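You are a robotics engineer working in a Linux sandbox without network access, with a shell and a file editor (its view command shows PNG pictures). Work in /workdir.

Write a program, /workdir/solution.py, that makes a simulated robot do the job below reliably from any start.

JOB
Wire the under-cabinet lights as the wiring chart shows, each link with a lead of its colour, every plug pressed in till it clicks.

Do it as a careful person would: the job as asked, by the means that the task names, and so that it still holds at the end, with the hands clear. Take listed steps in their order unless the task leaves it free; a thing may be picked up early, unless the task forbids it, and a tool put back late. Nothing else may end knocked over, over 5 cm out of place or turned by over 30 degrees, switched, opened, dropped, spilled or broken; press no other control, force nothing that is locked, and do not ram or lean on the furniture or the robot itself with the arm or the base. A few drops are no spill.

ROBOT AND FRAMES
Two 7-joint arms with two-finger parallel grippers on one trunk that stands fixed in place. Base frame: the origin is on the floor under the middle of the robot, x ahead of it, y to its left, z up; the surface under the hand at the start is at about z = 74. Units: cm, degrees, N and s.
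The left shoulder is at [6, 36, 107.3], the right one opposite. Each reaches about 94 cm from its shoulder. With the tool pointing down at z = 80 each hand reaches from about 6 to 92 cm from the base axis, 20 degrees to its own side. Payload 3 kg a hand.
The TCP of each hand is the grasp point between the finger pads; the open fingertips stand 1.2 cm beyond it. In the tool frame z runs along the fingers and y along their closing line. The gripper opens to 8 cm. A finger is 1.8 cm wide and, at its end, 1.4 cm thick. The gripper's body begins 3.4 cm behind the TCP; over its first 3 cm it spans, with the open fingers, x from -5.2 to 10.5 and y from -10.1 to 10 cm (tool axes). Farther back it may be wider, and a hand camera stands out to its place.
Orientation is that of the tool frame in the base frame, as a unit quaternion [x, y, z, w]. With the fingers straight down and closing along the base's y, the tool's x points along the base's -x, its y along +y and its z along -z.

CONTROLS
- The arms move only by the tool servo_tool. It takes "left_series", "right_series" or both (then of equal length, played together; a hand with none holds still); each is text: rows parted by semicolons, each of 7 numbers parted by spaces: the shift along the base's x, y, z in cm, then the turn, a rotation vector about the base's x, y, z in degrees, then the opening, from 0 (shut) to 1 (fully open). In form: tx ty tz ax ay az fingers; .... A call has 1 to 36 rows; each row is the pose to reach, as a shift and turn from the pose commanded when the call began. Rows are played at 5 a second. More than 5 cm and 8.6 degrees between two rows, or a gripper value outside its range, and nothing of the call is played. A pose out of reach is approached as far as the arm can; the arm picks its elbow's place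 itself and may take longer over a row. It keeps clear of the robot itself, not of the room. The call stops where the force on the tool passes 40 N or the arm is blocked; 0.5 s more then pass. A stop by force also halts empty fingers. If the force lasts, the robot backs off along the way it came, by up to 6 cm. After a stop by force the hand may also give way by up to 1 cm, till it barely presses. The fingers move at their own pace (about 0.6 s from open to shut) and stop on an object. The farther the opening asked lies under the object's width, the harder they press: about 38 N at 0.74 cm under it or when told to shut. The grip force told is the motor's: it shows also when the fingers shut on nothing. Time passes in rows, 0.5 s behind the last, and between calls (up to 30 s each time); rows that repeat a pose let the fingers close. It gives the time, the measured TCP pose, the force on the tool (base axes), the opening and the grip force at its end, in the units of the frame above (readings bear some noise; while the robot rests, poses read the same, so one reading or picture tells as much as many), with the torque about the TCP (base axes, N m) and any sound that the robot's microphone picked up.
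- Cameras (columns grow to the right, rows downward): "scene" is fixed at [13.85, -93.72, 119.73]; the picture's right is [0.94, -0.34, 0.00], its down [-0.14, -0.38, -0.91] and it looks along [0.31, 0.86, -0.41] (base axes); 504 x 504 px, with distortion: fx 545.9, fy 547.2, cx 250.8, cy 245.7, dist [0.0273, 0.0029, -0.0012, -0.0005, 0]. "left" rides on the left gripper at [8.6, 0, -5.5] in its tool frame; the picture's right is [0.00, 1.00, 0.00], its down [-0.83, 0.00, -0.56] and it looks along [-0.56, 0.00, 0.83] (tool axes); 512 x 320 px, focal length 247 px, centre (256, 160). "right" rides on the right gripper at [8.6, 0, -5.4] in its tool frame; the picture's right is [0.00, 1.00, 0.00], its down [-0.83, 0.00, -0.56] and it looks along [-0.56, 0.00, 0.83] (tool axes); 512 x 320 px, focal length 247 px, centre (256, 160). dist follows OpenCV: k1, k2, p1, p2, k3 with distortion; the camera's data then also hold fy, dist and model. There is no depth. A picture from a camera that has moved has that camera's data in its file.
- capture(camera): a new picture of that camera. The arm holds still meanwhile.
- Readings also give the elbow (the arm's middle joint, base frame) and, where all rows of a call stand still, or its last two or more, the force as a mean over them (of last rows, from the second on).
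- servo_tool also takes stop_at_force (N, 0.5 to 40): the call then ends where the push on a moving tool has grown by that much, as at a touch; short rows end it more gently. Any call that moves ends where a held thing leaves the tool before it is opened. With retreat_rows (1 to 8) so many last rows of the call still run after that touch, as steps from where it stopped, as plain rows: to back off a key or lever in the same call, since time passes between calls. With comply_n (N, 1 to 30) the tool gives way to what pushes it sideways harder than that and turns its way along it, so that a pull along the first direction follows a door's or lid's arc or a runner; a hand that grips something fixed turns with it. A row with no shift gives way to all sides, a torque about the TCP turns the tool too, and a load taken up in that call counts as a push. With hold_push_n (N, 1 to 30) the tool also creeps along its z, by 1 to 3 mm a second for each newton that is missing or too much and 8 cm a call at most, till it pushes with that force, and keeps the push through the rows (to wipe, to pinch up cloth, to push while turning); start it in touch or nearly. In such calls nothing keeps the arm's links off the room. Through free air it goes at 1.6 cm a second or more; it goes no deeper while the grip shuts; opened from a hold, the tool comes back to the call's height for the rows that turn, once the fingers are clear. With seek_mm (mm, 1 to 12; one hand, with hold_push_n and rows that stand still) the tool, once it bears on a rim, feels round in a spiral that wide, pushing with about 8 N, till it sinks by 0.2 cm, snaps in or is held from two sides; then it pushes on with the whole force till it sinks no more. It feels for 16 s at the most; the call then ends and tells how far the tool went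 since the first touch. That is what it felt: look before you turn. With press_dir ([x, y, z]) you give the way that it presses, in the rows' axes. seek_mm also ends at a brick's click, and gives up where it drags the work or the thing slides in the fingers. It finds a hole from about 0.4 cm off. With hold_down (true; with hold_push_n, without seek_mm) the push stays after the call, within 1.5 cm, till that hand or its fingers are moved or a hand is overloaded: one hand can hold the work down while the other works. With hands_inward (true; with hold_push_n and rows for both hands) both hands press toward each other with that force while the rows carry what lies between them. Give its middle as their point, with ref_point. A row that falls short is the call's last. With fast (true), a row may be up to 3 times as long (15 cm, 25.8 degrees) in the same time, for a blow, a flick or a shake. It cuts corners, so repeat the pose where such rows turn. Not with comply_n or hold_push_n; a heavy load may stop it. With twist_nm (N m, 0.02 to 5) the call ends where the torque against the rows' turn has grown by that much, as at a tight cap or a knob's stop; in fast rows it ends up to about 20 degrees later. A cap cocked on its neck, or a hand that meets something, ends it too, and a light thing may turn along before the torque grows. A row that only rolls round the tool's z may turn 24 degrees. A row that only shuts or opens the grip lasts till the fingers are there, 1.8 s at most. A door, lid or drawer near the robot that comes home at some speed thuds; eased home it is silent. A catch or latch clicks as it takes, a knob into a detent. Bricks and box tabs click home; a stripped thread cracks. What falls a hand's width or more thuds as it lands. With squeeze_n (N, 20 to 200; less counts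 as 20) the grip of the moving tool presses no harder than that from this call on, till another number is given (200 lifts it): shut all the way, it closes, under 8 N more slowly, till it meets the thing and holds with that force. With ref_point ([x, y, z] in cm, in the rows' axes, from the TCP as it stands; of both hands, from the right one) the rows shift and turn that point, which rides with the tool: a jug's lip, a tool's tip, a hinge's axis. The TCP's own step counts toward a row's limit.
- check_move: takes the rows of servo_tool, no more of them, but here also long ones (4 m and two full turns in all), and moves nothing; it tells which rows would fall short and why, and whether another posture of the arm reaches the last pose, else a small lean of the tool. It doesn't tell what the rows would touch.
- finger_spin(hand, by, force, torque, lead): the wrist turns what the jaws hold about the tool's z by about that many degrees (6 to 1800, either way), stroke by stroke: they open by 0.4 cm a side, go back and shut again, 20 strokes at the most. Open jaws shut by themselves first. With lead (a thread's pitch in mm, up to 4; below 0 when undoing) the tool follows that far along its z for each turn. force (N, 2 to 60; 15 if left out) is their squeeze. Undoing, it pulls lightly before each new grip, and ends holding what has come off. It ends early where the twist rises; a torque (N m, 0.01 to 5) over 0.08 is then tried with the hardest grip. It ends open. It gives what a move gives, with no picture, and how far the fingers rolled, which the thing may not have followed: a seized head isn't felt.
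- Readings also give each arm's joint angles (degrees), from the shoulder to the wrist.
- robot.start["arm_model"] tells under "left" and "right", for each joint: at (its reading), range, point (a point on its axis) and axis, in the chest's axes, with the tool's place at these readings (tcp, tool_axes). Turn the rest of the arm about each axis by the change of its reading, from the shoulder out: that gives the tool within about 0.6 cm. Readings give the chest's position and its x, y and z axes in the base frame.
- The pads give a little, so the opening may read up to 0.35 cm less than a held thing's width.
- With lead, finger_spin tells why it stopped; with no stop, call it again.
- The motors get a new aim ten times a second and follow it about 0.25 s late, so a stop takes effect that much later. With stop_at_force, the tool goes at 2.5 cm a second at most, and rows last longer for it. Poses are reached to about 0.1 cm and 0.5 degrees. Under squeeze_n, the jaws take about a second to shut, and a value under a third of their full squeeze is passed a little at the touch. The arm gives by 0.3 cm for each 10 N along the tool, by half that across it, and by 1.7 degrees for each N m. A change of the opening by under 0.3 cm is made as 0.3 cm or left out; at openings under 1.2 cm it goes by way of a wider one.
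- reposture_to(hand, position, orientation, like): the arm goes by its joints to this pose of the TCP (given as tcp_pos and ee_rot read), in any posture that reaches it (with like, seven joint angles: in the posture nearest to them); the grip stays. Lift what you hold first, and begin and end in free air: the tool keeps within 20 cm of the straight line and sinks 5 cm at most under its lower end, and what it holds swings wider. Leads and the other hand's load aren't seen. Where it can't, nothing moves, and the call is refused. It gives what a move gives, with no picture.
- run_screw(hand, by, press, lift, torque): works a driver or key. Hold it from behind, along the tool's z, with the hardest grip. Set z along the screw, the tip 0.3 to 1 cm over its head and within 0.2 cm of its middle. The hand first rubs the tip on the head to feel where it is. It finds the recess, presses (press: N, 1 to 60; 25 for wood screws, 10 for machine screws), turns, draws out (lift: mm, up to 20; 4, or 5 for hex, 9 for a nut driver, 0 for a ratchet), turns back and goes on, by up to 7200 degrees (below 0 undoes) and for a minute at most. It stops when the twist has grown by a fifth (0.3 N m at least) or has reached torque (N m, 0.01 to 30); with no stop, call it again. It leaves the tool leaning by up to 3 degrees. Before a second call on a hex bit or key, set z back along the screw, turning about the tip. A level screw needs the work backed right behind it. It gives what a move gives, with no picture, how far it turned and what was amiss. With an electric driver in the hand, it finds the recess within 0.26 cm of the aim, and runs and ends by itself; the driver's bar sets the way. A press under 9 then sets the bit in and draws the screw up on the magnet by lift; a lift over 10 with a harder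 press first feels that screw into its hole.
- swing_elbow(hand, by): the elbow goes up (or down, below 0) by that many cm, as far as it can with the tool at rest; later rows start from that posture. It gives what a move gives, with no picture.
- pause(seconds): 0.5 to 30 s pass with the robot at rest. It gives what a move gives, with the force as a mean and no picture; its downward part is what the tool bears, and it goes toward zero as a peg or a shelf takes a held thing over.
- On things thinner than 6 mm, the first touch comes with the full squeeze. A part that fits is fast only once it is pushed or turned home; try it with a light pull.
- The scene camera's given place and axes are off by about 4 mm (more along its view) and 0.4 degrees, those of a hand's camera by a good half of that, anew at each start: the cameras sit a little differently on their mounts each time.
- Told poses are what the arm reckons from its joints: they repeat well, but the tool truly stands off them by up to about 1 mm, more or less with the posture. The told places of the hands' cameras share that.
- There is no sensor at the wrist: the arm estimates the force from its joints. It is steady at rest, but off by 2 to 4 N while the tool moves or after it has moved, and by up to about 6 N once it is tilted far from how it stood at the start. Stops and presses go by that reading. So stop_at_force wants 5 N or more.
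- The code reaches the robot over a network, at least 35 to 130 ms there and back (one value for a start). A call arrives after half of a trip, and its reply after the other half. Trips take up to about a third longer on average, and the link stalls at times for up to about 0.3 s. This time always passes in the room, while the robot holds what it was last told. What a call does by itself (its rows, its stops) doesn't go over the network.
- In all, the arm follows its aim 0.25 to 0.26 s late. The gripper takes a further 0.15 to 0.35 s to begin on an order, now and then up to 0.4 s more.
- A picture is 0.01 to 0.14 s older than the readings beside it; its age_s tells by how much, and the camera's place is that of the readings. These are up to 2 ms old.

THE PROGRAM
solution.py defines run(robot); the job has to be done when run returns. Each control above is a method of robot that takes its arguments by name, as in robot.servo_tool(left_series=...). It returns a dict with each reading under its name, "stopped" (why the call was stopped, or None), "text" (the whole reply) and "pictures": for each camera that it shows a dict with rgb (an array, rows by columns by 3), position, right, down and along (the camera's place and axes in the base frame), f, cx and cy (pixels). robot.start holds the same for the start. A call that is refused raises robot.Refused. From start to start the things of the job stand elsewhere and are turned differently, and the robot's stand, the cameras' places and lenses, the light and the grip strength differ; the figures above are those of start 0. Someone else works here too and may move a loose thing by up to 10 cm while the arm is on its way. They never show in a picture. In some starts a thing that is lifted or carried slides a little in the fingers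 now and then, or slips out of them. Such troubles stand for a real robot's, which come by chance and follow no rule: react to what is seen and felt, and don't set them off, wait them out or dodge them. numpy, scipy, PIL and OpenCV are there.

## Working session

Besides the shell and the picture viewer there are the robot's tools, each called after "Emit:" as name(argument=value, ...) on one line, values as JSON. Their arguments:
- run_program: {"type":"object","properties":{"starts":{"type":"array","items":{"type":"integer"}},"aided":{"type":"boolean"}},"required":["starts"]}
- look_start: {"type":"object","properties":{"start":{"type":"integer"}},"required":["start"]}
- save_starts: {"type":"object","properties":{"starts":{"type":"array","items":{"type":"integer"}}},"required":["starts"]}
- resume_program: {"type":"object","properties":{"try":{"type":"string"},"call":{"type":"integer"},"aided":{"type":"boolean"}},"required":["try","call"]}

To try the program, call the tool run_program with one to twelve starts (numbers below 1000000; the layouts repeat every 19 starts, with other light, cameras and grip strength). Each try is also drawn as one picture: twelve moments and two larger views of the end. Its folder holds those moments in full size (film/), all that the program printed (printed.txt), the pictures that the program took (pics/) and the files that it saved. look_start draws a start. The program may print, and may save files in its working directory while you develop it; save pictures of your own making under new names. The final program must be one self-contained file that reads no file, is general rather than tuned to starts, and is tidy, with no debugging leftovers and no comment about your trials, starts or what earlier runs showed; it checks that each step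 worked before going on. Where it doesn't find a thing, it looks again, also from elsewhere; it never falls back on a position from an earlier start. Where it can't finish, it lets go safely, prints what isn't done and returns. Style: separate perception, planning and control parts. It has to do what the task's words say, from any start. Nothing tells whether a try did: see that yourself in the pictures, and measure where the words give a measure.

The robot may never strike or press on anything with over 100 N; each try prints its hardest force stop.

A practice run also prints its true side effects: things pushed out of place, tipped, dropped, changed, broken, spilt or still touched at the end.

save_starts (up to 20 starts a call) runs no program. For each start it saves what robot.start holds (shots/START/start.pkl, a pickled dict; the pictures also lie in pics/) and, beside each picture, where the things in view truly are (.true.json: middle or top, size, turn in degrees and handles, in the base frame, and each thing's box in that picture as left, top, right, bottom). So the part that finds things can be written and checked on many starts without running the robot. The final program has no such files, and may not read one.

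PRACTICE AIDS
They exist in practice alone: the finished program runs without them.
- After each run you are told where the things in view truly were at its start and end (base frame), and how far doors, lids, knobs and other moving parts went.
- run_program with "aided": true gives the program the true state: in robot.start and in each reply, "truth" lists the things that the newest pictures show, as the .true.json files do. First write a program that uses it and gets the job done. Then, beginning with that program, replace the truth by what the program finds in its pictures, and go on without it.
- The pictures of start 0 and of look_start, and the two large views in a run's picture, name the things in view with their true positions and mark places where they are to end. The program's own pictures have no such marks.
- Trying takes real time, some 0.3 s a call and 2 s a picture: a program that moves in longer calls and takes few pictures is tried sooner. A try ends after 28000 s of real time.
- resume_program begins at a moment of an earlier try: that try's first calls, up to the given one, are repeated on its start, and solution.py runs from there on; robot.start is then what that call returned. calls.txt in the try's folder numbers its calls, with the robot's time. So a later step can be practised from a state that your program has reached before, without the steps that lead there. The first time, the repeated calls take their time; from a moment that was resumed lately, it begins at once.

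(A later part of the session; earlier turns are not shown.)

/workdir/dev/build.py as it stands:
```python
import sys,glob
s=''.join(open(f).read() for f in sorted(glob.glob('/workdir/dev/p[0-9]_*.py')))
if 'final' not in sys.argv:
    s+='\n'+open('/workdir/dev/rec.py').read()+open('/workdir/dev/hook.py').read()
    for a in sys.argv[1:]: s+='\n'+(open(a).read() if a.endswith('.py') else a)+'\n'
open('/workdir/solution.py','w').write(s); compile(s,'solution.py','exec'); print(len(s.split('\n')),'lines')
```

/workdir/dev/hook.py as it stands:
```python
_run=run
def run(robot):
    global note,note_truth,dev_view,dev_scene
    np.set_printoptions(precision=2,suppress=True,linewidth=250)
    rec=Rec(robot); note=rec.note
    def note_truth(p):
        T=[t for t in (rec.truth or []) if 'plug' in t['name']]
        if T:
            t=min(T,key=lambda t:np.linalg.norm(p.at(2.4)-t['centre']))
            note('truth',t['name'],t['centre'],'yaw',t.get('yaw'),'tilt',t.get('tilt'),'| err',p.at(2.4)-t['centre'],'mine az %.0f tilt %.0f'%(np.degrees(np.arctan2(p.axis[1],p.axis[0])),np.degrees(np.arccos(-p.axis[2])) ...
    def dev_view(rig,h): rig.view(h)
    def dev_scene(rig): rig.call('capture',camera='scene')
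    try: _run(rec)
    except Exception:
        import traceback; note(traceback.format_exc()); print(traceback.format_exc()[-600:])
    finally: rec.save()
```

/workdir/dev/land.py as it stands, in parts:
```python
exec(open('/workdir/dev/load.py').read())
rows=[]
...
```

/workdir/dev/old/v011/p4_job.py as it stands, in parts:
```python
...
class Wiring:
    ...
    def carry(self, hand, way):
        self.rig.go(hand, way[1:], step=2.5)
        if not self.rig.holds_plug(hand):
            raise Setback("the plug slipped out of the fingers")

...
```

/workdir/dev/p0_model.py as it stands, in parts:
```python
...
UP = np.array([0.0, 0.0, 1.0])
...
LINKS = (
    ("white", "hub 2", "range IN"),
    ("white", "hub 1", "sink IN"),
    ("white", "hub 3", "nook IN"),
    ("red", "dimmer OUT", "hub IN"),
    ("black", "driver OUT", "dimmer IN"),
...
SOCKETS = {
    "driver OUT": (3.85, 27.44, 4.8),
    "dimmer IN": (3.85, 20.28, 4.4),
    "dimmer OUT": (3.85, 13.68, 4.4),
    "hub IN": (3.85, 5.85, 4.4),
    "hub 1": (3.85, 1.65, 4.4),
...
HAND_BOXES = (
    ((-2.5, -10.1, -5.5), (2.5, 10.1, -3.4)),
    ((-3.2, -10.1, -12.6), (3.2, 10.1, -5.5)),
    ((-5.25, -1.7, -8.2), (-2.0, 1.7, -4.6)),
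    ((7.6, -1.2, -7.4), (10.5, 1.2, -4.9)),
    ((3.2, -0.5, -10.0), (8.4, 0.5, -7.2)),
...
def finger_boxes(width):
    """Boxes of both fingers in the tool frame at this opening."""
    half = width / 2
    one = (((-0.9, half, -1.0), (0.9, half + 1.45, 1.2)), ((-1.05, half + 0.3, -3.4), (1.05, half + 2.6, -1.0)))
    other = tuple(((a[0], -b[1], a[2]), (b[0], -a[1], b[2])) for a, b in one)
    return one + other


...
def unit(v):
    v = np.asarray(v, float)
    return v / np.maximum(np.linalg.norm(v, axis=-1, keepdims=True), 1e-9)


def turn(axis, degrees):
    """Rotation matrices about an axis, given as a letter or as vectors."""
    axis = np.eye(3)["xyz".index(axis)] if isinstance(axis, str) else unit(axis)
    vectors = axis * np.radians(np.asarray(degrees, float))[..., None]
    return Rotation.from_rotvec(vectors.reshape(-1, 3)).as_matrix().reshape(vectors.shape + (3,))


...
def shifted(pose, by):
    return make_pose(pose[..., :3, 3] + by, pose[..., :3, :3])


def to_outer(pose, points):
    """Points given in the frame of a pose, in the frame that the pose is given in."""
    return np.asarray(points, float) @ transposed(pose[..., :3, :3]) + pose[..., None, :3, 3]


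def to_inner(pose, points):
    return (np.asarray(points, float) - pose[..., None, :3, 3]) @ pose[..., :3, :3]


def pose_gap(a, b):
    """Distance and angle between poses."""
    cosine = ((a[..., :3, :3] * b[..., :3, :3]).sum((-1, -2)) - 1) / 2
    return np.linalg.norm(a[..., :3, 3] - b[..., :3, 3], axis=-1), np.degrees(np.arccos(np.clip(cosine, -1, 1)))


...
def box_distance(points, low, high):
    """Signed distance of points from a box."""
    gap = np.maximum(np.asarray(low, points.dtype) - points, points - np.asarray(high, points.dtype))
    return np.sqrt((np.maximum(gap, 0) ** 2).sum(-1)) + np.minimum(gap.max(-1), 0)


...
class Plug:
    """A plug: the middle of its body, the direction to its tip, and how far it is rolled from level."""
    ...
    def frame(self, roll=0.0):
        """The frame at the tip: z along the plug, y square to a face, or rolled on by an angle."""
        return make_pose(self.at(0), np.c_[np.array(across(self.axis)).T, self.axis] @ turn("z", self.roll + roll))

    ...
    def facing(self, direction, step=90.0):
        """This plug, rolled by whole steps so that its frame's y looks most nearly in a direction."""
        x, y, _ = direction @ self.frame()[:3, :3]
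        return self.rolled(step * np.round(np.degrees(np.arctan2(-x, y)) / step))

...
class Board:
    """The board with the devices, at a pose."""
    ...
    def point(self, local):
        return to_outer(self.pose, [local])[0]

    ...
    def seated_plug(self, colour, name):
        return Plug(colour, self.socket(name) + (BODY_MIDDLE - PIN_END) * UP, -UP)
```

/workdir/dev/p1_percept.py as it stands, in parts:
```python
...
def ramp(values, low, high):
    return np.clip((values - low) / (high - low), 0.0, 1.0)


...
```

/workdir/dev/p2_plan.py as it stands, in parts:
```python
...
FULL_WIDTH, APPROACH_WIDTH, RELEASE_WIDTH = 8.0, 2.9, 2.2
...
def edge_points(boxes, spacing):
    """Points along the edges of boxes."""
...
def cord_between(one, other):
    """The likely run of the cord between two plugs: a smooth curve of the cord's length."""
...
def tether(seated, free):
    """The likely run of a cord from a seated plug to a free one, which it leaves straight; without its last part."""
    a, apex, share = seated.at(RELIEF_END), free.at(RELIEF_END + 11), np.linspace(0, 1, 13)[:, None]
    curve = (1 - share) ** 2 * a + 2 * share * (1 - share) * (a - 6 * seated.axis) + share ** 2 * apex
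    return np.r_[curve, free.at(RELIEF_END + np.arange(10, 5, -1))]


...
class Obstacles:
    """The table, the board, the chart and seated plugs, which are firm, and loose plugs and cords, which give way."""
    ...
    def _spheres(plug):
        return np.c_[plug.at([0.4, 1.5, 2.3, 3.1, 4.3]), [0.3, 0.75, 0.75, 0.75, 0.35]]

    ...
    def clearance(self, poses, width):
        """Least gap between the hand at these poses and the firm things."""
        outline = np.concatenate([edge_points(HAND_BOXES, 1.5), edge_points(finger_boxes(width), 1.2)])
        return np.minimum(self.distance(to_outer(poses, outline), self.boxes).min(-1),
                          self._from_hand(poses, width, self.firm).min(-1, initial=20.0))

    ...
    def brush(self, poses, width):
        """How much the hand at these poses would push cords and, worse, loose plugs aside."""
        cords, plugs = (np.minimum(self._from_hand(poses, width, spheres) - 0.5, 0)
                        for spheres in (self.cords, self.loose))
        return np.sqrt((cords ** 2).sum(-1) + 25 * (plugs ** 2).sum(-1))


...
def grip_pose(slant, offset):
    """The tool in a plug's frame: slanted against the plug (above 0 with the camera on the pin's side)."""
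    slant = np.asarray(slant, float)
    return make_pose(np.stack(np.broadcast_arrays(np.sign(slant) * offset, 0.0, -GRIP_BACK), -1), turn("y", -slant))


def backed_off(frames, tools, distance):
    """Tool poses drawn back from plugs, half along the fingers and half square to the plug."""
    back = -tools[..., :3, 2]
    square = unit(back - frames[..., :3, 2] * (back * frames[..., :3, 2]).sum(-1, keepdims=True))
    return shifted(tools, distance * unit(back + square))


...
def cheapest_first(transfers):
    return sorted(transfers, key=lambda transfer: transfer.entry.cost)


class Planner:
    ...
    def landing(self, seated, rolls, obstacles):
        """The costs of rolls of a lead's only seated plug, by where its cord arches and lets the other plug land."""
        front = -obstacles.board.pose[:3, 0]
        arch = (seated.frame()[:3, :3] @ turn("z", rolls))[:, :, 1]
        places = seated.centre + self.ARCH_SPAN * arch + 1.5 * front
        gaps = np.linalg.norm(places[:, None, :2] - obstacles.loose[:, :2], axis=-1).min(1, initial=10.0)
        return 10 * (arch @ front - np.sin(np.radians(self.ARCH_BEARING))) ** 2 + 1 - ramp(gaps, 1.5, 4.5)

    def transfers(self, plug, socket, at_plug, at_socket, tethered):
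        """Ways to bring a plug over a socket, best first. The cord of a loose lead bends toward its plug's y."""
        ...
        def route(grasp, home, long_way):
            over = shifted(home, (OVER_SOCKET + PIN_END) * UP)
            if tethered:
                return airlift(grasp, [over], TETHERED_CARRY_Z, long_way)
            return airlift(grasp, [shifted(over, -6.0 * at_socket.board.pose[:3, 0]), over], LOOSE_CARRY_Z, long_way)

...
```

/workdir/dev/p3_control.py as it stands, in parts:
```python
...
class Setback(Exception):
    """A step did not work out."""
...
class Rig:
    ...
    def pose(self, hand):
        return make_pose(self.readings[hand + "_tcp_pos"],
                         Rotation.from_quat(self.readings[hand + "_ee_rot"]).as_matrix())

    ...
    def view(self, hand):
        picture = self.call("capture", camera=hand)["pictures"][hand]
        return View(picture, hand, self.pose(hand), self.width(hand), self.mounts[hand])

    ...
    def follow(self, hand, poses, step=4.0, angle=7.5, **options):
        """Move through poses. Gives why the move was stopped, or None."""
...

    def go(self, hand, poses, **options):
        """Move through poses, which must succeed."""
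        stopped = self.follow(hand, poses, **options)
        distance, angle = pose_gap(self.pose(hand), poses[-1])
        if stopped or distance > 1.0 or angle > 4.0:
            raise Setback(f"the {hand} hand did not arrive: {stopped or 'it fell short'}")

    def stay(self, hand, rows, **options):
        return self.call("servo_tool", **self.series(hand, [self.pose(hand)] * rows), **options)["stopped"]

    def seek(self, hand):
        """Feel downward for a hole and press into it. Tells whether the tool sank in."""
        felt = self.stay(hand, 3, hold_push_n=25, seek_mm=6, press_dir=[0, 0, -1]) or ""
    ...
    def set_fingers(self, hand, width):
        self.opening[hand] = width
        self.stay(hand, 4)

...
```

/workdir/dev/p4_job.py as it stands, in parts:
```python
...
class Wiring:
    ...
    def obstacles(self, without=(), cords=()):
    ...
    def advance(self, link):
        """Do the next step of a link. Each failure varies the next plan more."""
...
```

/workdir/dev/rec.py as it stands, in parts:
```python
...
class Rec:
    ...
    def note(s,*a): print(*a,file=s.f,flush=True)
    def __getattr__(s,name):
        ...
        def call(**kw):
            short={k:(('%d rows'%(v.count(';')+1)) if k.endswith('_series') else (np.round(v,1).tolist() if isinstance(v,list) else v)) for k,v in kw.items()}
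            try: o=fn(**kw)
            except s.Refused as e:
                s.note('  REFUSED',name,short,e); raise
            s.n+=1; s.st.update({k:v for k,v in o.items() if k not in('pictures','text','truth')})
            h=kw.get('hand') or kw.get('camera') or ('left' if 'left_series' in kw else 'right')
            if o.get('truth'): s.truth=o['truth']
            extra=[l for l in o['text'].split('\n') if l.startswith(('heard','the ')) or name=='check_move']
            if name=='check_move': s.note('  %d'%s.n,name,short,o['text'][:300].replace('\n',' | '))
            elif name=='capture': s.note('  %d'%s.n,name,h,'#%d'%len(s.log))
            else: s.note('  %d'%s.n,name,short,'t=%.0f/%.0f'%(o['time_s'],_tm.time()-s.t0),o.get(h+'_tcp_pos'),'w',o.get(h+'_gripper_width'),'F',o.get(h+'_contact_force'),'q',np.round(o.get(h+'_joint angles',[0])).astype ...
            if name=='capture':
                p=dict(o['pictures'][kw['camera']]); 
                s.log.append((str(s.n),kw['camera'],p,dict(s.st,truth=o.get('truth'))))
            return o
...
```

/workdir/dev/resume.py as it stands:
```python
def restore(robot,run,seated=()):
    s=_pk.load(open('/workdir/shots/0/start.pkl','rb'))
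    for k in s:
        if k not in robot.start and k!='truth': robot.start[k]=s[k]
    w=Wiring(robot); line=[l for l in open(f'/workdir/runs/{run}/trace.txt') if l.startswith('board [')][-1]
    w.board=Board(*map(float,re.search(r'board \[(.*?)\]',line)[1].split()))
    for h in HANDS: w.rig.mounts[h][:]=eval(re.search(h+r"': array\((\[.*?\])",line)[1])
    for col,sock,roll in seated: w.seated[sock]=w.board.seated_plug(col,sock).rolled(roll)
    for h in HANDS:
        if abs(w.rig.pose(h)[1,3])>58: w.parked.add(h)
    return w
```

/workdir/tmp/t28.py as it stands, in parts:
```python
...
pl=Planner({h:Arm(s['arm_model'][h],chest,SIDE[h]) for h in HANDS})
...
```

```bash
cd /workdir && python - <<'E'
p='dev/rec.py'; s=open(p).read()
s=s.replace("""            if name=='capture':
                p=dict(""","""            if o.get('truth') and name!='check_move':
                R=Rotation.from_quat(s.st[h+'_ee_rot']).as_matrix() if h!='scene' else None
                for t in o['truth']:
                    if R is not None and 'plug' in t['name'] and np.linalg.norm(np.array(t['centre'])-s.st[h+'_tcp_pos'])<5:
                        e=(np.array(t['centre'])-s.st[h+'_tcp_pos'])@R; ti,ya=np.radians([t.get('tilt',0),t.get('yaw',0)+90])
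                        a=np.array([np.sin(ti)*np.cos(ya),np.sin(ti)*np.sin(ya),-np.cos(ti)])@R
                        s.note('    near',t['centre'],'yaw',t.get('yaw'),'tilt',t.get('tilt'),'in tool',e.round(2))
            if name=='capture':
                p=dict(""")
open(p,'w').write(s)
E
grep -n "^=====" -A1 runs/015_start60/trace.txt | cut -c1-80 | head -12; grep "^transfer" runs/015_start60/trace.txt | head -4
cat > tmp/e2.py <<'E'
def _run(robot):
    w=restore(robot,'015_start60',[('white','hub 2',0)]); rig=w.rig
    g=w.grasp
    def grasp(hand,frame,grip):
        tool=frame@grip
        rig.opening[hand] = APPROACH_WIDTH
        rig.go(hand, [backed_off(frame, tool, distance) for distance in (6.0, 3.0)], step=2.0)
        rig.view(hand)
        rig.follow(hand, [tool], step=0.5, stop_at_force=8)
        note('expected',to_inner(tool,[to_outer(frame,[(0,0,-2.4)])[0]]))
        rig.view(hand)
        rig.set_fingers(hand, 0.0)
        rig.view(hand)
    w.grasp=grasp
    w.advance(LINKS[0])
E
python dev/build.py dev/resume.py tmp/e2.py
```

```text
34:===== ('white', 'hub 2', 'range IN') 0
35-  32 servo_tool {'left_series': '3 rows'} t=48/67 [46.19, 12.24, 106.02] w 8.
--
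53:===== ('white', 'hub 2', 'range IN') 0
54-  46 reposture_to {'hand': 'left', 'position': [58.0, 2.5, 106.0], 'orientati
--
86:===== ('white', 'hub 1', 'sink IN') 0
87-  71 reposture_to {'hand': 'right', 'position': [54.9, 6.0, 106.0], 'orientat
--
107:===== ('white', 'hub 1', 'sink IN') 0
108-  87 reposture_to {'hand': 'right', 'position': [58.0, 6.6, 106.0], 'orienta
--
transfer left 2.22 slant 40 offset 0.93 droll 180 grasp z [ 0.7   0.32 -0.64] end z [ 0.32 -0.56 -0.77] 50 goal y [-0.87 -0.5   0.  ]
transfer right 4.72 slant 34 offset 0.93 droll 105 grasp z [-0.07  0.4  -0.92] end z [ 0.56  0.   -0.83] 16 goal y [-0.97 -0.26  0.  ]
transfer right 2.54 slant -58 offset -0.93 droll 0 grasp z [ 0.53  0.05 -0.85] end z [ 0.65 -0.55 -0.53] 85 goal y [-0.64 -0.77  0.  ]
transfer right 3.45 slant 34 offset 0.93 droll 90 grasp z [-0.09  0.5  -0.86] end z [ 0.55 -0.1  -0.83] 27 goal y [-0.98  0.17  0.  ]
1713 lines
```

Emit:
resume_program(try="015_start60", call=45, aided=true)

```text
start 60: the program ran to its end; ended at 122 s after 24 calls; force stops 0; side effects: none; picture: runs/016_start60/film.png
truly, at the start (base frame, cm): black link lead middle [39.9, 33.9, 74.3]; black barrel plug middle [48.7, 33.9, 74.6], turned -105.0 degrees; black barrel plug middle [47.5, 29.5, 74.6], turned -105.0 degrees; red link lead middle [45.5, 22.7, 74.3]; red barrel plug middle [54.2, 22.7, 74.6], turned -105.0 degrees; red barrel plug middle [53.0, 18.3, 74.6], turned -105.0 degrees; white link lead middle [50.8, 8.2, 74.3]; white barrel plug middle [59.1, 10.9, 74.6], turned -87.0 degrees; white barrel plug middle [59.3, 6.4, 74.6], turned -87.0 degrees; white link lead middle [51.1, -12.1, 74.3]; white barrel plug middle [58.0, -6.8, 74.6], turned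 -67.0 degrees; white barrel plug middle [59.7, -10.9, 74.6], turned -67.0 degrees; white link lead middle [43.6, -24.8, 74.3]; white barrel plug middle [52.2, -23.1, 74.6], turned -93.0 degrees; white barrel plug middle [51.9, -27.6, 74.6], turned -93.0 degrees; blue link lead middle [50.3, -21.3, 74.3]
truly, at the end (base frame, cm): black link lead middle [39.9, 33.9, 74.3]; black barrel plug middle [48.7, 33.9, 74.6], turned -105.0 degrees; black barrel plug middle [47.5, 29.5, 74.6], turned -105.0 degrees; red link lead middle [45.5, 22.7, 74.3]; red barrel plug middle [54.2, 22.7, 74.6], turned -105.0 degrees; red barrel plug middle [53.0, 18.3, 74.6], turned -105.0 degrees; white link lead middle [50.8, 8.2, 74.3]; white barrel plug middle [59.1, 10.9, 74.6], turned -87.0 degrees; white barrel plug middle [59.3, 6.4, 74.6], turned -87.0 degrees; white link lead middle [67.0, -8.2, 84.1]; white barrel plug middle [62.1, -6.5, 75.7], turned 73.0 degrees; white barrel plug middle [68.9, -1.6, 79.8], turned 12.0 degrees; white link lead middle [43.6, -24.8, 74.3]; white barrel plug middle [52.2, -23.1, 74.6], turned -93.0 degrees; white barrel plug middle [51.9, -27.6, 74.6], turned -93.0 degrees; blue link lead middle [50.3, -21.3, 74.3]
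```

```bash
cd /workdir && grep -v "^loose" runs/016_start60/trace.txt | sed "s/servo_tool //; s/'press_dir': \[0, 0, -1\]//" | cut -c1-230 | tail -32; sed -n '/^  5[89] /,/^  70 /p' runs/015_start60/trace.txt | cut -c1-200
```

```text
  6 capture left #1
  7 {'left_series': '7 rows'} t=88/8 [59.49, -5.7, 89.62] w 8.0 F [-2.3, -0.5, -1.3] q [-88, -70, 104, 92, 66, 74, 56] 
  8 capture left #2
  9 {'left_series': '8 rows'} t=91/11 [63.99, -1.58, 93.19] w 8.0 F [-0.5, 0.3, 0.2] q [-120, -66, 118, 58, 59, 105, 10] 
  10 capture left #3
free [([-5.7, 5.5, 0.5], [1.0, 0.07, 0.02], 4, 0.99), ([-2.7, -7.4, 1.4], [-0.55, 0.57, -0.61], 52, 0.99), ([-6.0, 10.0, 0.5], [1.0, 0.05, 0.04], -8, 0.94), ([-16.3, 4.4, 0.7], [-0.96, -0.19, 0.22], 47, 0.63), ([-6.0, 6.4, 8.7], [
truth white barrel plug [62.4, -6.5, 75.6] yaw 66.0 tilt 51 | err [-0.03 -0.1   0.03] mine az 134 tilt 52
TURN [-0.8 -0.6  0. ]
  11 {'left_series': '4 rows'} t=102/28 [58.0, -1.6, 105.98] w 8.0 F [-2.4, -0.3, 0.4] q [-108, -52, 110, 70, 53, 112, 11] 
  12 reposture_to {'hand': 'left', 'position': [58.0, 5.5, 106.0], 'orientation': [0.4, 0.9, -0.1, 0.3], 'like': [-64.2, -29.5, 87.6, 126.2, 72.7, 42.9, -73.3]} t=105/30 [58.0, 5.42, 105.99] w 8.0 F [0.3, -2.2, -0.2] q [-64, -27, 
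  13 check_move {'left_series': '6 rows'} every row is in reach
transfer left 2.12 slant 34 offset 0.93 droll 180 grasp z [ 0.34 -0.45 -0.83] end z [ 0.12 -0.55 -0.83] 20 goal y [-0.98 -0.21  0.  ]
  14 {'left_series': '6 rows'} t=107/32 [63.47, 5.51, 84.84] w 8.0 F [0.0, -2.2, -1.2] q [-101, -49, 125, 115, 103, 41, -96] 
  15 {'left_series': '4 rows'} t=108/33 [66.75, 1.2, 82.23] w 2.9 F [-0.6, 0.1, 0.0] q [-105, -57, 128, 103, 104, 41, -90] 
    near [68.9, -1.6, 79.8] yaw 30.0 tilt 1 in tool [-1.56  0.04  3.99]
  16 capture left #4
    near [68.9, -1.6, 79.8] yaw 30.0 tilt 1 in tool [-1.56  0.04  3.99]
  17 {'left_series': '7 rows', 'stop_at_force': 8} t=110/35 [68.22, -0.88, 80.69] w 2.9 F [-0.5, -1.0, 0.1] q [-107, -61, 130, 97, 104, 40, -88] 
    near [68.9, -1.6, 79.8] yaw 30.0 tilt 1 in tool [-0.31  0.11  1.29]
expected [[-0.38 -0.    1.1 ]]
  18 capture left #5
    near [68.9, -1.6, 79.8] yaw 30.0 tilt 1 in tool [-0.31  0.11  1.29]
  19 {'left_series': '4 rows'} t=112/39 [68.25, -0.85, 80.72] w 1.22 F [1.4, -0.4, 0.9] q [-107, -61, 130, 97, 104, 40, -88] 
    near [68.9, -1.6, 79.8] yaw 37.0 tilt 0 in tool [-0.3   0.06  1.32]
  20 capture left #6
    near [68.9, -1.6, 79.8] yaw 37.0 tilt 0 in tool [-0.3   0.06  1.32]
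  21 {'left_series': '12 rows', 'stop_at_force': 20} t=115/48 [68.65, -0.67, 80.71] w 1.22 F [2.2, 1.0, 2.5] q [-114, -61, 130, 93, 97, 57, -107] 
    near [68.9, -1.6, 79.8] yaw 12.0 tilt 1 in tool [-0.29  0.05  1.29]
  22 {'left_series': '4 rows'} t=117/51 [68.66, -0.66, 80.71] w 2.23 F [-0.5, -1.6, -0.5] q [-114, -62, 130, 92, 97, 57, -107] 
    near [68.9, -1.6, 79.8] yaw 12.0 tilt 0 in tool [-0.3   0.04  1.3 ]
  23 {'left_series': '5 rows', 'stop_at_force': 12} t=120/53 [67.46, 4.44, 83.51] w 2.23 F [-0.5, -0.9, 0.7] q [-112, -56, 126, 102, 96, 60, -111] 
  24 {'left_series': '8 rows'} t=122/55 [58.02, 4.37, 106.03] w 2.23 F [-1.1, -2.0, 1.2] q [-75, -27, 93, 120, 70, 59, -95] 
  58 reposture_to {'hand': 'right', 'position': [58.0, -8.2, 106.0], 'orientation': [0.2, 0.9, 0.2, -0.1], 'like': [33.1, 5.7, -11.1, 115.5, 29.2, 57.4, 35.3]} t=114/204 [57.95, -8.33, 105.97] w 8.0 F
  59 check_move {'right_series': '11 rows'} every row is in reach
transfer right 4.72 slant 34 offset 0.93 droll 105 grasp z [-0.07  0.4  -0.92] end z [ 0.56  0.   -0.83] 16 goal y [-0.97 -0.26  0.  ]
  60 servo_tool {'right_series': '6 rows'} t=116/206 [59.03, -8.2, 85.2] w 8.0 F [0.1, 0.6, 2.1] q [29, 27, -4, 118, 44, 38, 18] 
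  61 capture right #16
hover [0.01 0.03 0.07] [ 0.01 -0.   -0.01] 0.99 0.99 1.0
truth white barrel plug [62.4, -6.5, 75.6] yaw 66.0 tilt 51 | err [-0.07 -0.11  0.2 ] mine az 134 tilt 51
  62 servo_tool {'right_series': '4 rows'} t=120/216 [61.02, -7.32, 79.68] w 2.9 F [1.7, 1.6, 0.3] q [28, 36, -3, 111, 45, 35, 16] 
  63 servo_tool {'right_series': '7 rows', 'stop_at_force': 8} t=122/222 [62.1, -6.79, 76.92] w 2.9 F [0.5, -0.1, 0.1] q [27, 41, -2, 108, 46, 34, 15] 
  64 servo_tool {'right_series': '4 rows'} t=124/228 [62.1, -6.79, 76.92] w 1.19 F [0.4, -0.4, 0.2] q [27, 41, -2, 108, 46, 34, 15] 
  65 servo_tool {'right_series': '21 rows'} t=129/241 [75.91, -6.1, 82.86] w 1.19 F [0.3, 0.8, -0.5] q [48, 52, -26, 97, 11, 5, 26] 
  66 capture right #17
  67 servo_tool {'right_series': '3 rows', 'hold_push_n': 25, 'seek_mm': 6, 'press_dir': [0, 0, -1]} t=138/267 [75.5, -6.06, 79.8] w 1.19 F [-6.2, 0.0, 1.1] q [49, 57, -27, 97, 12, -2, 28] STOP stoppe
seek 0.0 [-0.41  0.04 -3.06] radial 0.43 w 1.19 True True
  68 servo_tool {'right_series': '4 rows'} t=139/272 [75.58, -6.06, 79.8] w 2.2 F [-1.7, 1.2, 0.7] q [49, 57, -27, 97, 12, -2, 28] 
  69 servo_tool {'right_series': '5 rows', 'stop_at_force': 12} t=142/278 [70.03, -6.18, 82.15] w 2.2 F [-1.6, 1.1, -0.3] q [56, 49, -30, 111, 13, -6, 28] 
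  70 servo_tool {'right_series': '8 rows'} t=144/282 [57.96, -6.17, 106.01] w 2.2 F [1.4, 2.0, -0.1] q [123, 20, -92, 134, -2, 14, 38] 
```

```bash
cd /workdir && cat > tmp/t30.py <<'E'
exec(open('/workdir/dev/load.py').read())
b=Board(60,0,74,0); A=b.seated_plug('white','hub 2')
f=Plug('white',b.point((-2.7,-7.4,1.45)),unit([-0.55,0.57,-0.61]),52)
ob=Obstacles(b,[A],[],[tether(A,f)])
def parts(T,W):
    out={}
    names=['palm','body','housing','camera','bracket','f1','f1b','f2','f2b']
    for n,box in zip(names,HAND_BOXES+finger_boxes(W)):
        P=to_outer(T,edge_points([box],.6)); loc=to_inner(b.pose,P)
        out[n+'/table']=loc[:,2].min()
        for k,bx in enumerate(ob.boxes): out[n+'/box%d'%k]=box_distance(loc,*bx).min()
        S=Obstacles._spheres(A); d=box_distance(to_inner(T,S[:,:3]),*box)-S[:,3]; out[n+'/plug%d'%d.argmin()]=d.min()
    return ' '.join('%s %.2f'%(k,v) for k,v in sorted(out.items(),key=lambda x:x[1])[:2])
for sl,off in ((28,.55),(34,.55),(34,.93),(38,.55)):
  print('slant',sl,off)
  for roll in range(60,225,15):
    fr=f.frame(roll); T=fr@grip_pose(sl,off)
    way=np.array([backed_off(fr,T,d) for d in (1.5,3.5,6,9)])
    print('  ',roll,'z',T[:3,2],'clear %.2f way %.2f brush %.2f'%(ob.clearance(T,2.9),ob.clearance(way,2.9).min(),ob.brush(np.array([T,*way]),2.9).max()),parts(T,2.9))
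E
python tmp/t30.py
```

```text
slant 28 0.55
   60 z [-0.1   0.73 -0.68] clear -3.07 way -2.22 brush 2.43 palm/table -3.07 body/table -1.67
   75 z [-0.1   0.64 -0.76] clear -1.93 way -0.85 brush 2.43 palm/table -1.93 f2/table -0.67
   90 z [-0.12  0.54 -0.83] clear -0.48 way 0.80 brush 2.70 palm/table -0.48 f2/table -0.37
   105 z [-0.17  0.44 -0.88] clear -0.46 way 0.83 brush 5.55 palm/plug4 -0.46 f2/table 0.06
   120 z [-0.24  0.34 -0.91] clear -1.24 way -0.27 brush 8.48 palm/plug4 -1.24 f1b/box5 -0.19
   135 z [-0.33  0.26 -0.91] clear -1.37 way -1.25 brush 7.48 palm/plug3 -1.37 f1b/box5 -0.85
   150 z [-0.43  0.19 -0.88] clear -1.29 way -1.05 brush 6.15 f1b/box5 -1.29 palm/box5 -1.09
   165 z [-0.53  0.14 -0.84] clear -1.34 way -1.36 brush 5.79 palm/box5 -1.42 f1b/box5 -1.40
   180 z [-0.63  0.12 -0.77] clear -1.96 way -1.78 brush 5.67 f1b/box5 -1.96 palm/table -1.85
   195 z [-0.72  0.12 -0.68] clear -2.96 way -2.10 brush 5.75 palm/table -2.96 palm/box5 -1.85
   210 z [-0.79  0.15 -0.59] clear -4.39 way -3.78 brush 6.38 palm/table -4.39 body/table -3.28
slant 34 0.55
   60 z [ 0.01  0.74 -0.67] clear -3.27 way -2.45 brush 1.39 palm/table -3.27 body/table -1.93
   75 z [ 0.01  0.64 -0.77] clear -1.70 way -0.64 brush 1.39 palm/table -1.70 f2/table -0.61
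   90 z [-0.02  0.52 -0.85] clear -0.32 way 0.94 brush 1.40 f2/table -0.32 palm/table -0.18
   105 z [-0.08  0.4  -0.91] clear -0.27 way 1.06 brush 4.15 palm/plug4 -0.27 f2/table 0.11
   120 z [-0.17  0.28 -0.94] clear -1.22 way -0.26 brush 7.18 palm/plug4 -1.22 f1b/box5 -0.09
   135 z [-0.27  0.18 -0.95] clear -1.56 way -1.35 brush 7.67 palm/plug3 -1.56 body/plug4 -0.67
   150 z [-0.39  0.1  -0.92] clear -1.25 way -1.04 brush 6.74 f1b/box5 -1.25 palm/box5 -1.12
   165 z [-0.51  0.04 -0.86] clear -1.48 way -1.36 brush 6.43 palm/box5 -1.56 f1b/box5 -1.44
   180 z [-0.63  0.02 -0.78] clear -2.09 way -1.87 brush 6.22 f1b/box5 -2.04 palm/box5 -1.99
   195 z [-0.73  0.02 -0.68] clear -3.16 way -2.32 brush 6.03 palm/table -3.16 f1b/box5 -1.80
   210 z [-0.82  0.05 -0.57] clear -4.62 way -4.04 brush 6.63 palm/table -4.62 body/table -3.60
slant 34 0.93
   60 z [ 0.01  0.74 -0.67] clear -3.16 way -2.34 brush 0.97 palm/table -3.16 body/table -1.81
   75 z [ 0.01  0.64 -0.77] clear -1.52 way -0.46 brush 0.97 palm/table -1.52 f2/table -0.43
   90 z [-0.02  0.52 -0.85] clear -0.08 way 1.18 brush 0.97 f2/table -0.08 palm/table 0.06
   105 z [-0.08  0.4  -0.91] clear -0.06 way 1.32 brush 3.64 palm/plug4 -0.06 f2/table 0.39
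   120 z [-0.17  0.28 -0.94] clear -1.37 way -0.05 brush 6.75 palm/plug4 -1.37 f1b/box5 0.11
   135 z [-0.27  0.18 -0.95] clear -1.78 way -1.23 brush 7.69 palm/plug3 -1.78 f1b/box5 -0.53
   150 z [-0.39  0.1  -0.92] clear -1.20 way -1.35 brush 6.92 f1b/box5 -1.20 palm/plug1 -1.08
   165 z [-0.51  0.04 -0.86] clear -1.50 way -1.40 brush 6.36 f1b/box5 -1.59 palm/box5 -1.32
   180 z [-0.63  0.02 -0.78] clear -1.91 way -1.68 brush 6.24 f1b/box5 -1.89 palm/box5 -1.84
   195 z [-0.73  0.02 -0.68] clear -3.04 way -2.20 brush 6.10 palm/table -3.04 f1b/box5 -1.91
   210 z [-0.82  0.05 -0.57] clear -4.58 way -4.00 brush 6.68 palm/table -4.58 body/table -3.56
slant 38 0.55
   60 z [ 0.07  0.74 -0.66] clear -3.42 way -2.62 brush 0.83 palm/table -3.42 body/table -2.12
   75 z [ 0.08  0.63 -0.77] clear -1.56 way -0.51 brush 0.83 palm/table -1.56 f2/table -0.56
   90 z [ 0.04  0.5  -0.87] clear -0.28 way 0.97 brush 0.83 f2/table -0.28 palm/table 0.01
   105 z [-0.02  0.37 -0.93] clear -0.13 way 1.25 brush 3.43 palm/plug4 -0.13 f2/table 0.15
   120 z [-0.11  0.24 -0.96] clear -1.23 way -0.22 brush 6.37 palm/plug4 -1.23 f1b/box5 -0.02
   135 z [-0.23  0.13 -0.96] clear -1.48 way -1.27 brush 7.85 palm/plug3 -1.48 body/plug4 -0.78
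   150 z [-0.36  0.04 -0.93] clear -1.21 way -1.40 brush 7.29 f1b/box5 -1.21 body/plug3 -1.15
   165 z [-0.49 -0.02 -0.87] clear -1.60 way -1.36 brush 6.78 palm/box5 -1.68 f1b/box5 -1.60
   180 z [-0.62 -0.05 -0.78] clear -2.09 way -1.94 brush 6.62 f1b/box5 -2.06 palm/box5 -1.96
   195 z [-0.74 -0.05 -0.67] clear -3.30 way -2.49 brush 6.34 palm/table -3.30 body/table -1.99
   210 z [-0.84 -0.01 -0.55] clear -4.78 way -4.23 brush 6.81 palm/table -4.78 body/table -3.83
```

```bash
cd /workdir && mkdir -p dev/old/v015 && cp dev/p?_*.py dev/old/v015/ && python - <<'E'
p='dev/p0_model.py'; s=open(p).read()
s=s.replace('''    ("white", "hub 2", "range IN"),
    ("white", "hub 1", "sink IN"),''','''    ("white", "range IN", "hub 2"),
    ("white", "sink IN", "hub 1"),''')
open(p,'w').write(s)
p='dev/p2_plan.py'; s=open(p).read()
s=s.replace('''        return 10 * (arch @ front - np.sin(np.radians(self.ARCH_BEARING))) ** 2 + 1 - ramp(gaps, 1.5, 4.5)
''','''        x, y, _ = to_inner(obstacles.board.pose, [seated.centre])[0]
        outward = (x > 8) * (arch @ obstacles.board.pose[:3, 1] * y > 0)
        return 10 * (arch @ front - np.sin(np.radians(self.ARCH_BEARING))) ** 2 + 1 - ramp(gaps, 1.5, 4.5) + 5 * outward
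''')
s=s.replace('''shifted(over, -6.0 * at_socket.board.pose[:3, 0])''','''shifted(over, -(SOCKETS[socket][0] + 2.2) * at_socket.board.pose[:3, 0])''')
open(p,'w').write(s)
p='dev/p3_control.py'; s=open(p).read()
old=s[s.index("    def go(self"):s.index("    def stay(self")]
new='''    def go(self, hand, poses, **options):
        """Move through poses, which must succeed. A move that begins under load ends short, and is then completed."""
        for rest in (poses, poses[-1:]):
            stopped = self.follow(hand, rest, **options)
            distance, angle = pose_gap(self.pose(hand), poses[-1])
            if not stopped and distance < 0.5 and angle < 3.0:
                return
            if stopped or distance > 3.0:
                break
        raise Setback(f"the {hand} hand did not arrive: {stopped or 'it fell short'}")

'''
s=s.replace(old,new); open(p,'w').write(s)
E
cat > tmp/t31.py <<'E'
exec(open('/workdir/tmp/t28.py').read().split("if __name__")[0])
def show(tag,T,t):
    x=T[0] if T else None
    print(tag,len(T),'%.1fs'%(time.time()-t),*([x.entry.hand,'%.2f'%x.entry.cost,'slant %.0f'%np.degrees(np.arctan2(-x.grip[0, 2], x.grip[2, 2])),x.grip[0,3],'end z',x.carry[-1][:3,2],'goal y',x.goal.frame()[:3,1]] if T else []),flush=True)
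for bx,by in ((50,-9),(65,6),(65,-4)):
 b=Board(bx,by,74,0)
 for sock,seated in (('range IN',[]),('sink IN',['range IN','hub 2'])):
  S=[b.seated_plug('white',n) for n in seated]; ob=Obstacles(b,S,[],[cord_between(*S)] if S else [])
  for y,yaw in ((-25,20),(-5,-25),(8,15)):
    ax=turn('z',yaw)@[1,0,0]; c=b.point((-10,y,.65)); l=np.cross(UP,ax)
    p=Plug('white',c,ax); q=Plug('white',c+4.5*l,ax)
    t=time.time(); show('%d %s %d'%(bx,sock,y),cheapest_first(pl.transfers(p.facing(l),sock,Obstacles(b,S,[q]),ob,False)+pl.transfers(q.facing(-l),sock,Obstacles(b,S,[p]),ob,False)),t)
E
python tmp/t31.py
```

```text
50 range IN -25 0 3.0s
50 range IN -5 10 4.8s left 5.23 slant 40 0.93 end z [ 0.6   0.22 -0.77] goal y [-0.34  0.94  0.  ]
50 range IN 8 7 4.6s left 5.15 slant 40 0.93 end z [ 0.6   0.22 -0.77] goal y [-0.34  0.94  0.  ]
50 sink IN -25 0 0.6s
50 sink IN -5 0 0.6s
50 sink IN 8 0 0.6s
65 range IN -25 6 4.5s left 5.08 slant 40 0.93 end z [ 0.6   0.22 -0.77] goal y [-0.34  0.94  0.  ]
65 range IN -5 11 4.8s right 5.53 slant 40 0.93 end z [ 0.6   0.22 -0.77] goal y [-0.34  0.94  0.  ]
65 range IN 8 15 5.6s left 5.25 slant 40 0.93 end z [ 0.6   0.22 -0.77] goal y [-0.34  0.94  0.  ]
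65 sink IN -25 0 0.6s
65 sink IN -5 0 0.7s
65 sink IN 8 0 0.7s
65 range IN -25 4 4.8s left 5.53 slant 40 0.93 end z [ 0.6   0.22 -0.77] goal y [-0.34  0.94  0.  ]
65 range IN -5 15 5.2s left 5.58 slant 40 0.93 end z [ 0.6   0.22 -0.77] goal y [-0.34  0.94  0.  ]
65 range IN 8 15 5.0s right 5.51 slant 40 0.93 end z [ 0.6   0.22 -0.77] goal y [-0.34  0.94  0.  ]
65 sink IN -25 0 0.6s
65 sink IN -5 0 0.6s
65 sink IN 8 0 0.6s
```

```bash
cd /workdir && ls && ls dev dev/old tmp | head -120 && wc -l dev/*.py
```

```text
dev
pics
runs
shots
solution.py
start0
tmp
dev:
base0.py
build.py
hook.py
land.py
load.py
old
p0_model.py
p1_percept.py
p2_plan.py
p3_control.py
p4_job.py
rec.py
resume.py
st.py
tr.py
vu.py
vv.py

dev/old:
p0_model.py
p1_percept.py
p2_plan.py
p3_control.py
p4_job.py
v010
v011
v015

tmp:
a.txt
b.txt
ch.py
ch2.py
col.py
e1.py
e2.py
fake.py
first19.pkl
first20.pkl
first22.pkl
first23.pkl
first25.pkl
first29.pkl
first30.pkl
first31.pkl
first32.pkl
first33.pkl
first34.pkl
first35.pkl
first36.pkl
first37.pkl
geo.py
geo2.py
hc0.png
hc1.png
hc2.png
m.py
m2.py
ortho.py
roll.py
sc0.png
sc1.png
sc2.png
sc3.png
sv.py
t1.py
t10.py
t11.py
t12.py
t13.py
t14.py
t15.py
t16.py
t17.py
t18.py
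t19.py
t2.py
t20.py
t21.py
t22.py
t23.py
t24.py
t25.py
t26.py
t27.py
t28.py
t29.py
t3.py
t30.py
t31.py
t4.py
t5.py
t6.py
t7.py
t8.py
t9.py
teth.pkl
tri.py
v.png
v1.png
    56 dev/base0.py
     6 dev/build.py
    16 dev/hook.py
    19 dev/land.py
    27 dev/load.py
   243 dev/p0_model.py
   409 dev/p1_percept.py
   430 dev/p2_plan.py
   116 dev/p3_control.py
   437 dev/p4_job.py
    36 dev/rec.py
    11 dev/resume.py
    30 dev/st.py
    15 dev/tr.py
    23 dev/vu.py
     8 dev/vv.py
  1882 total
```

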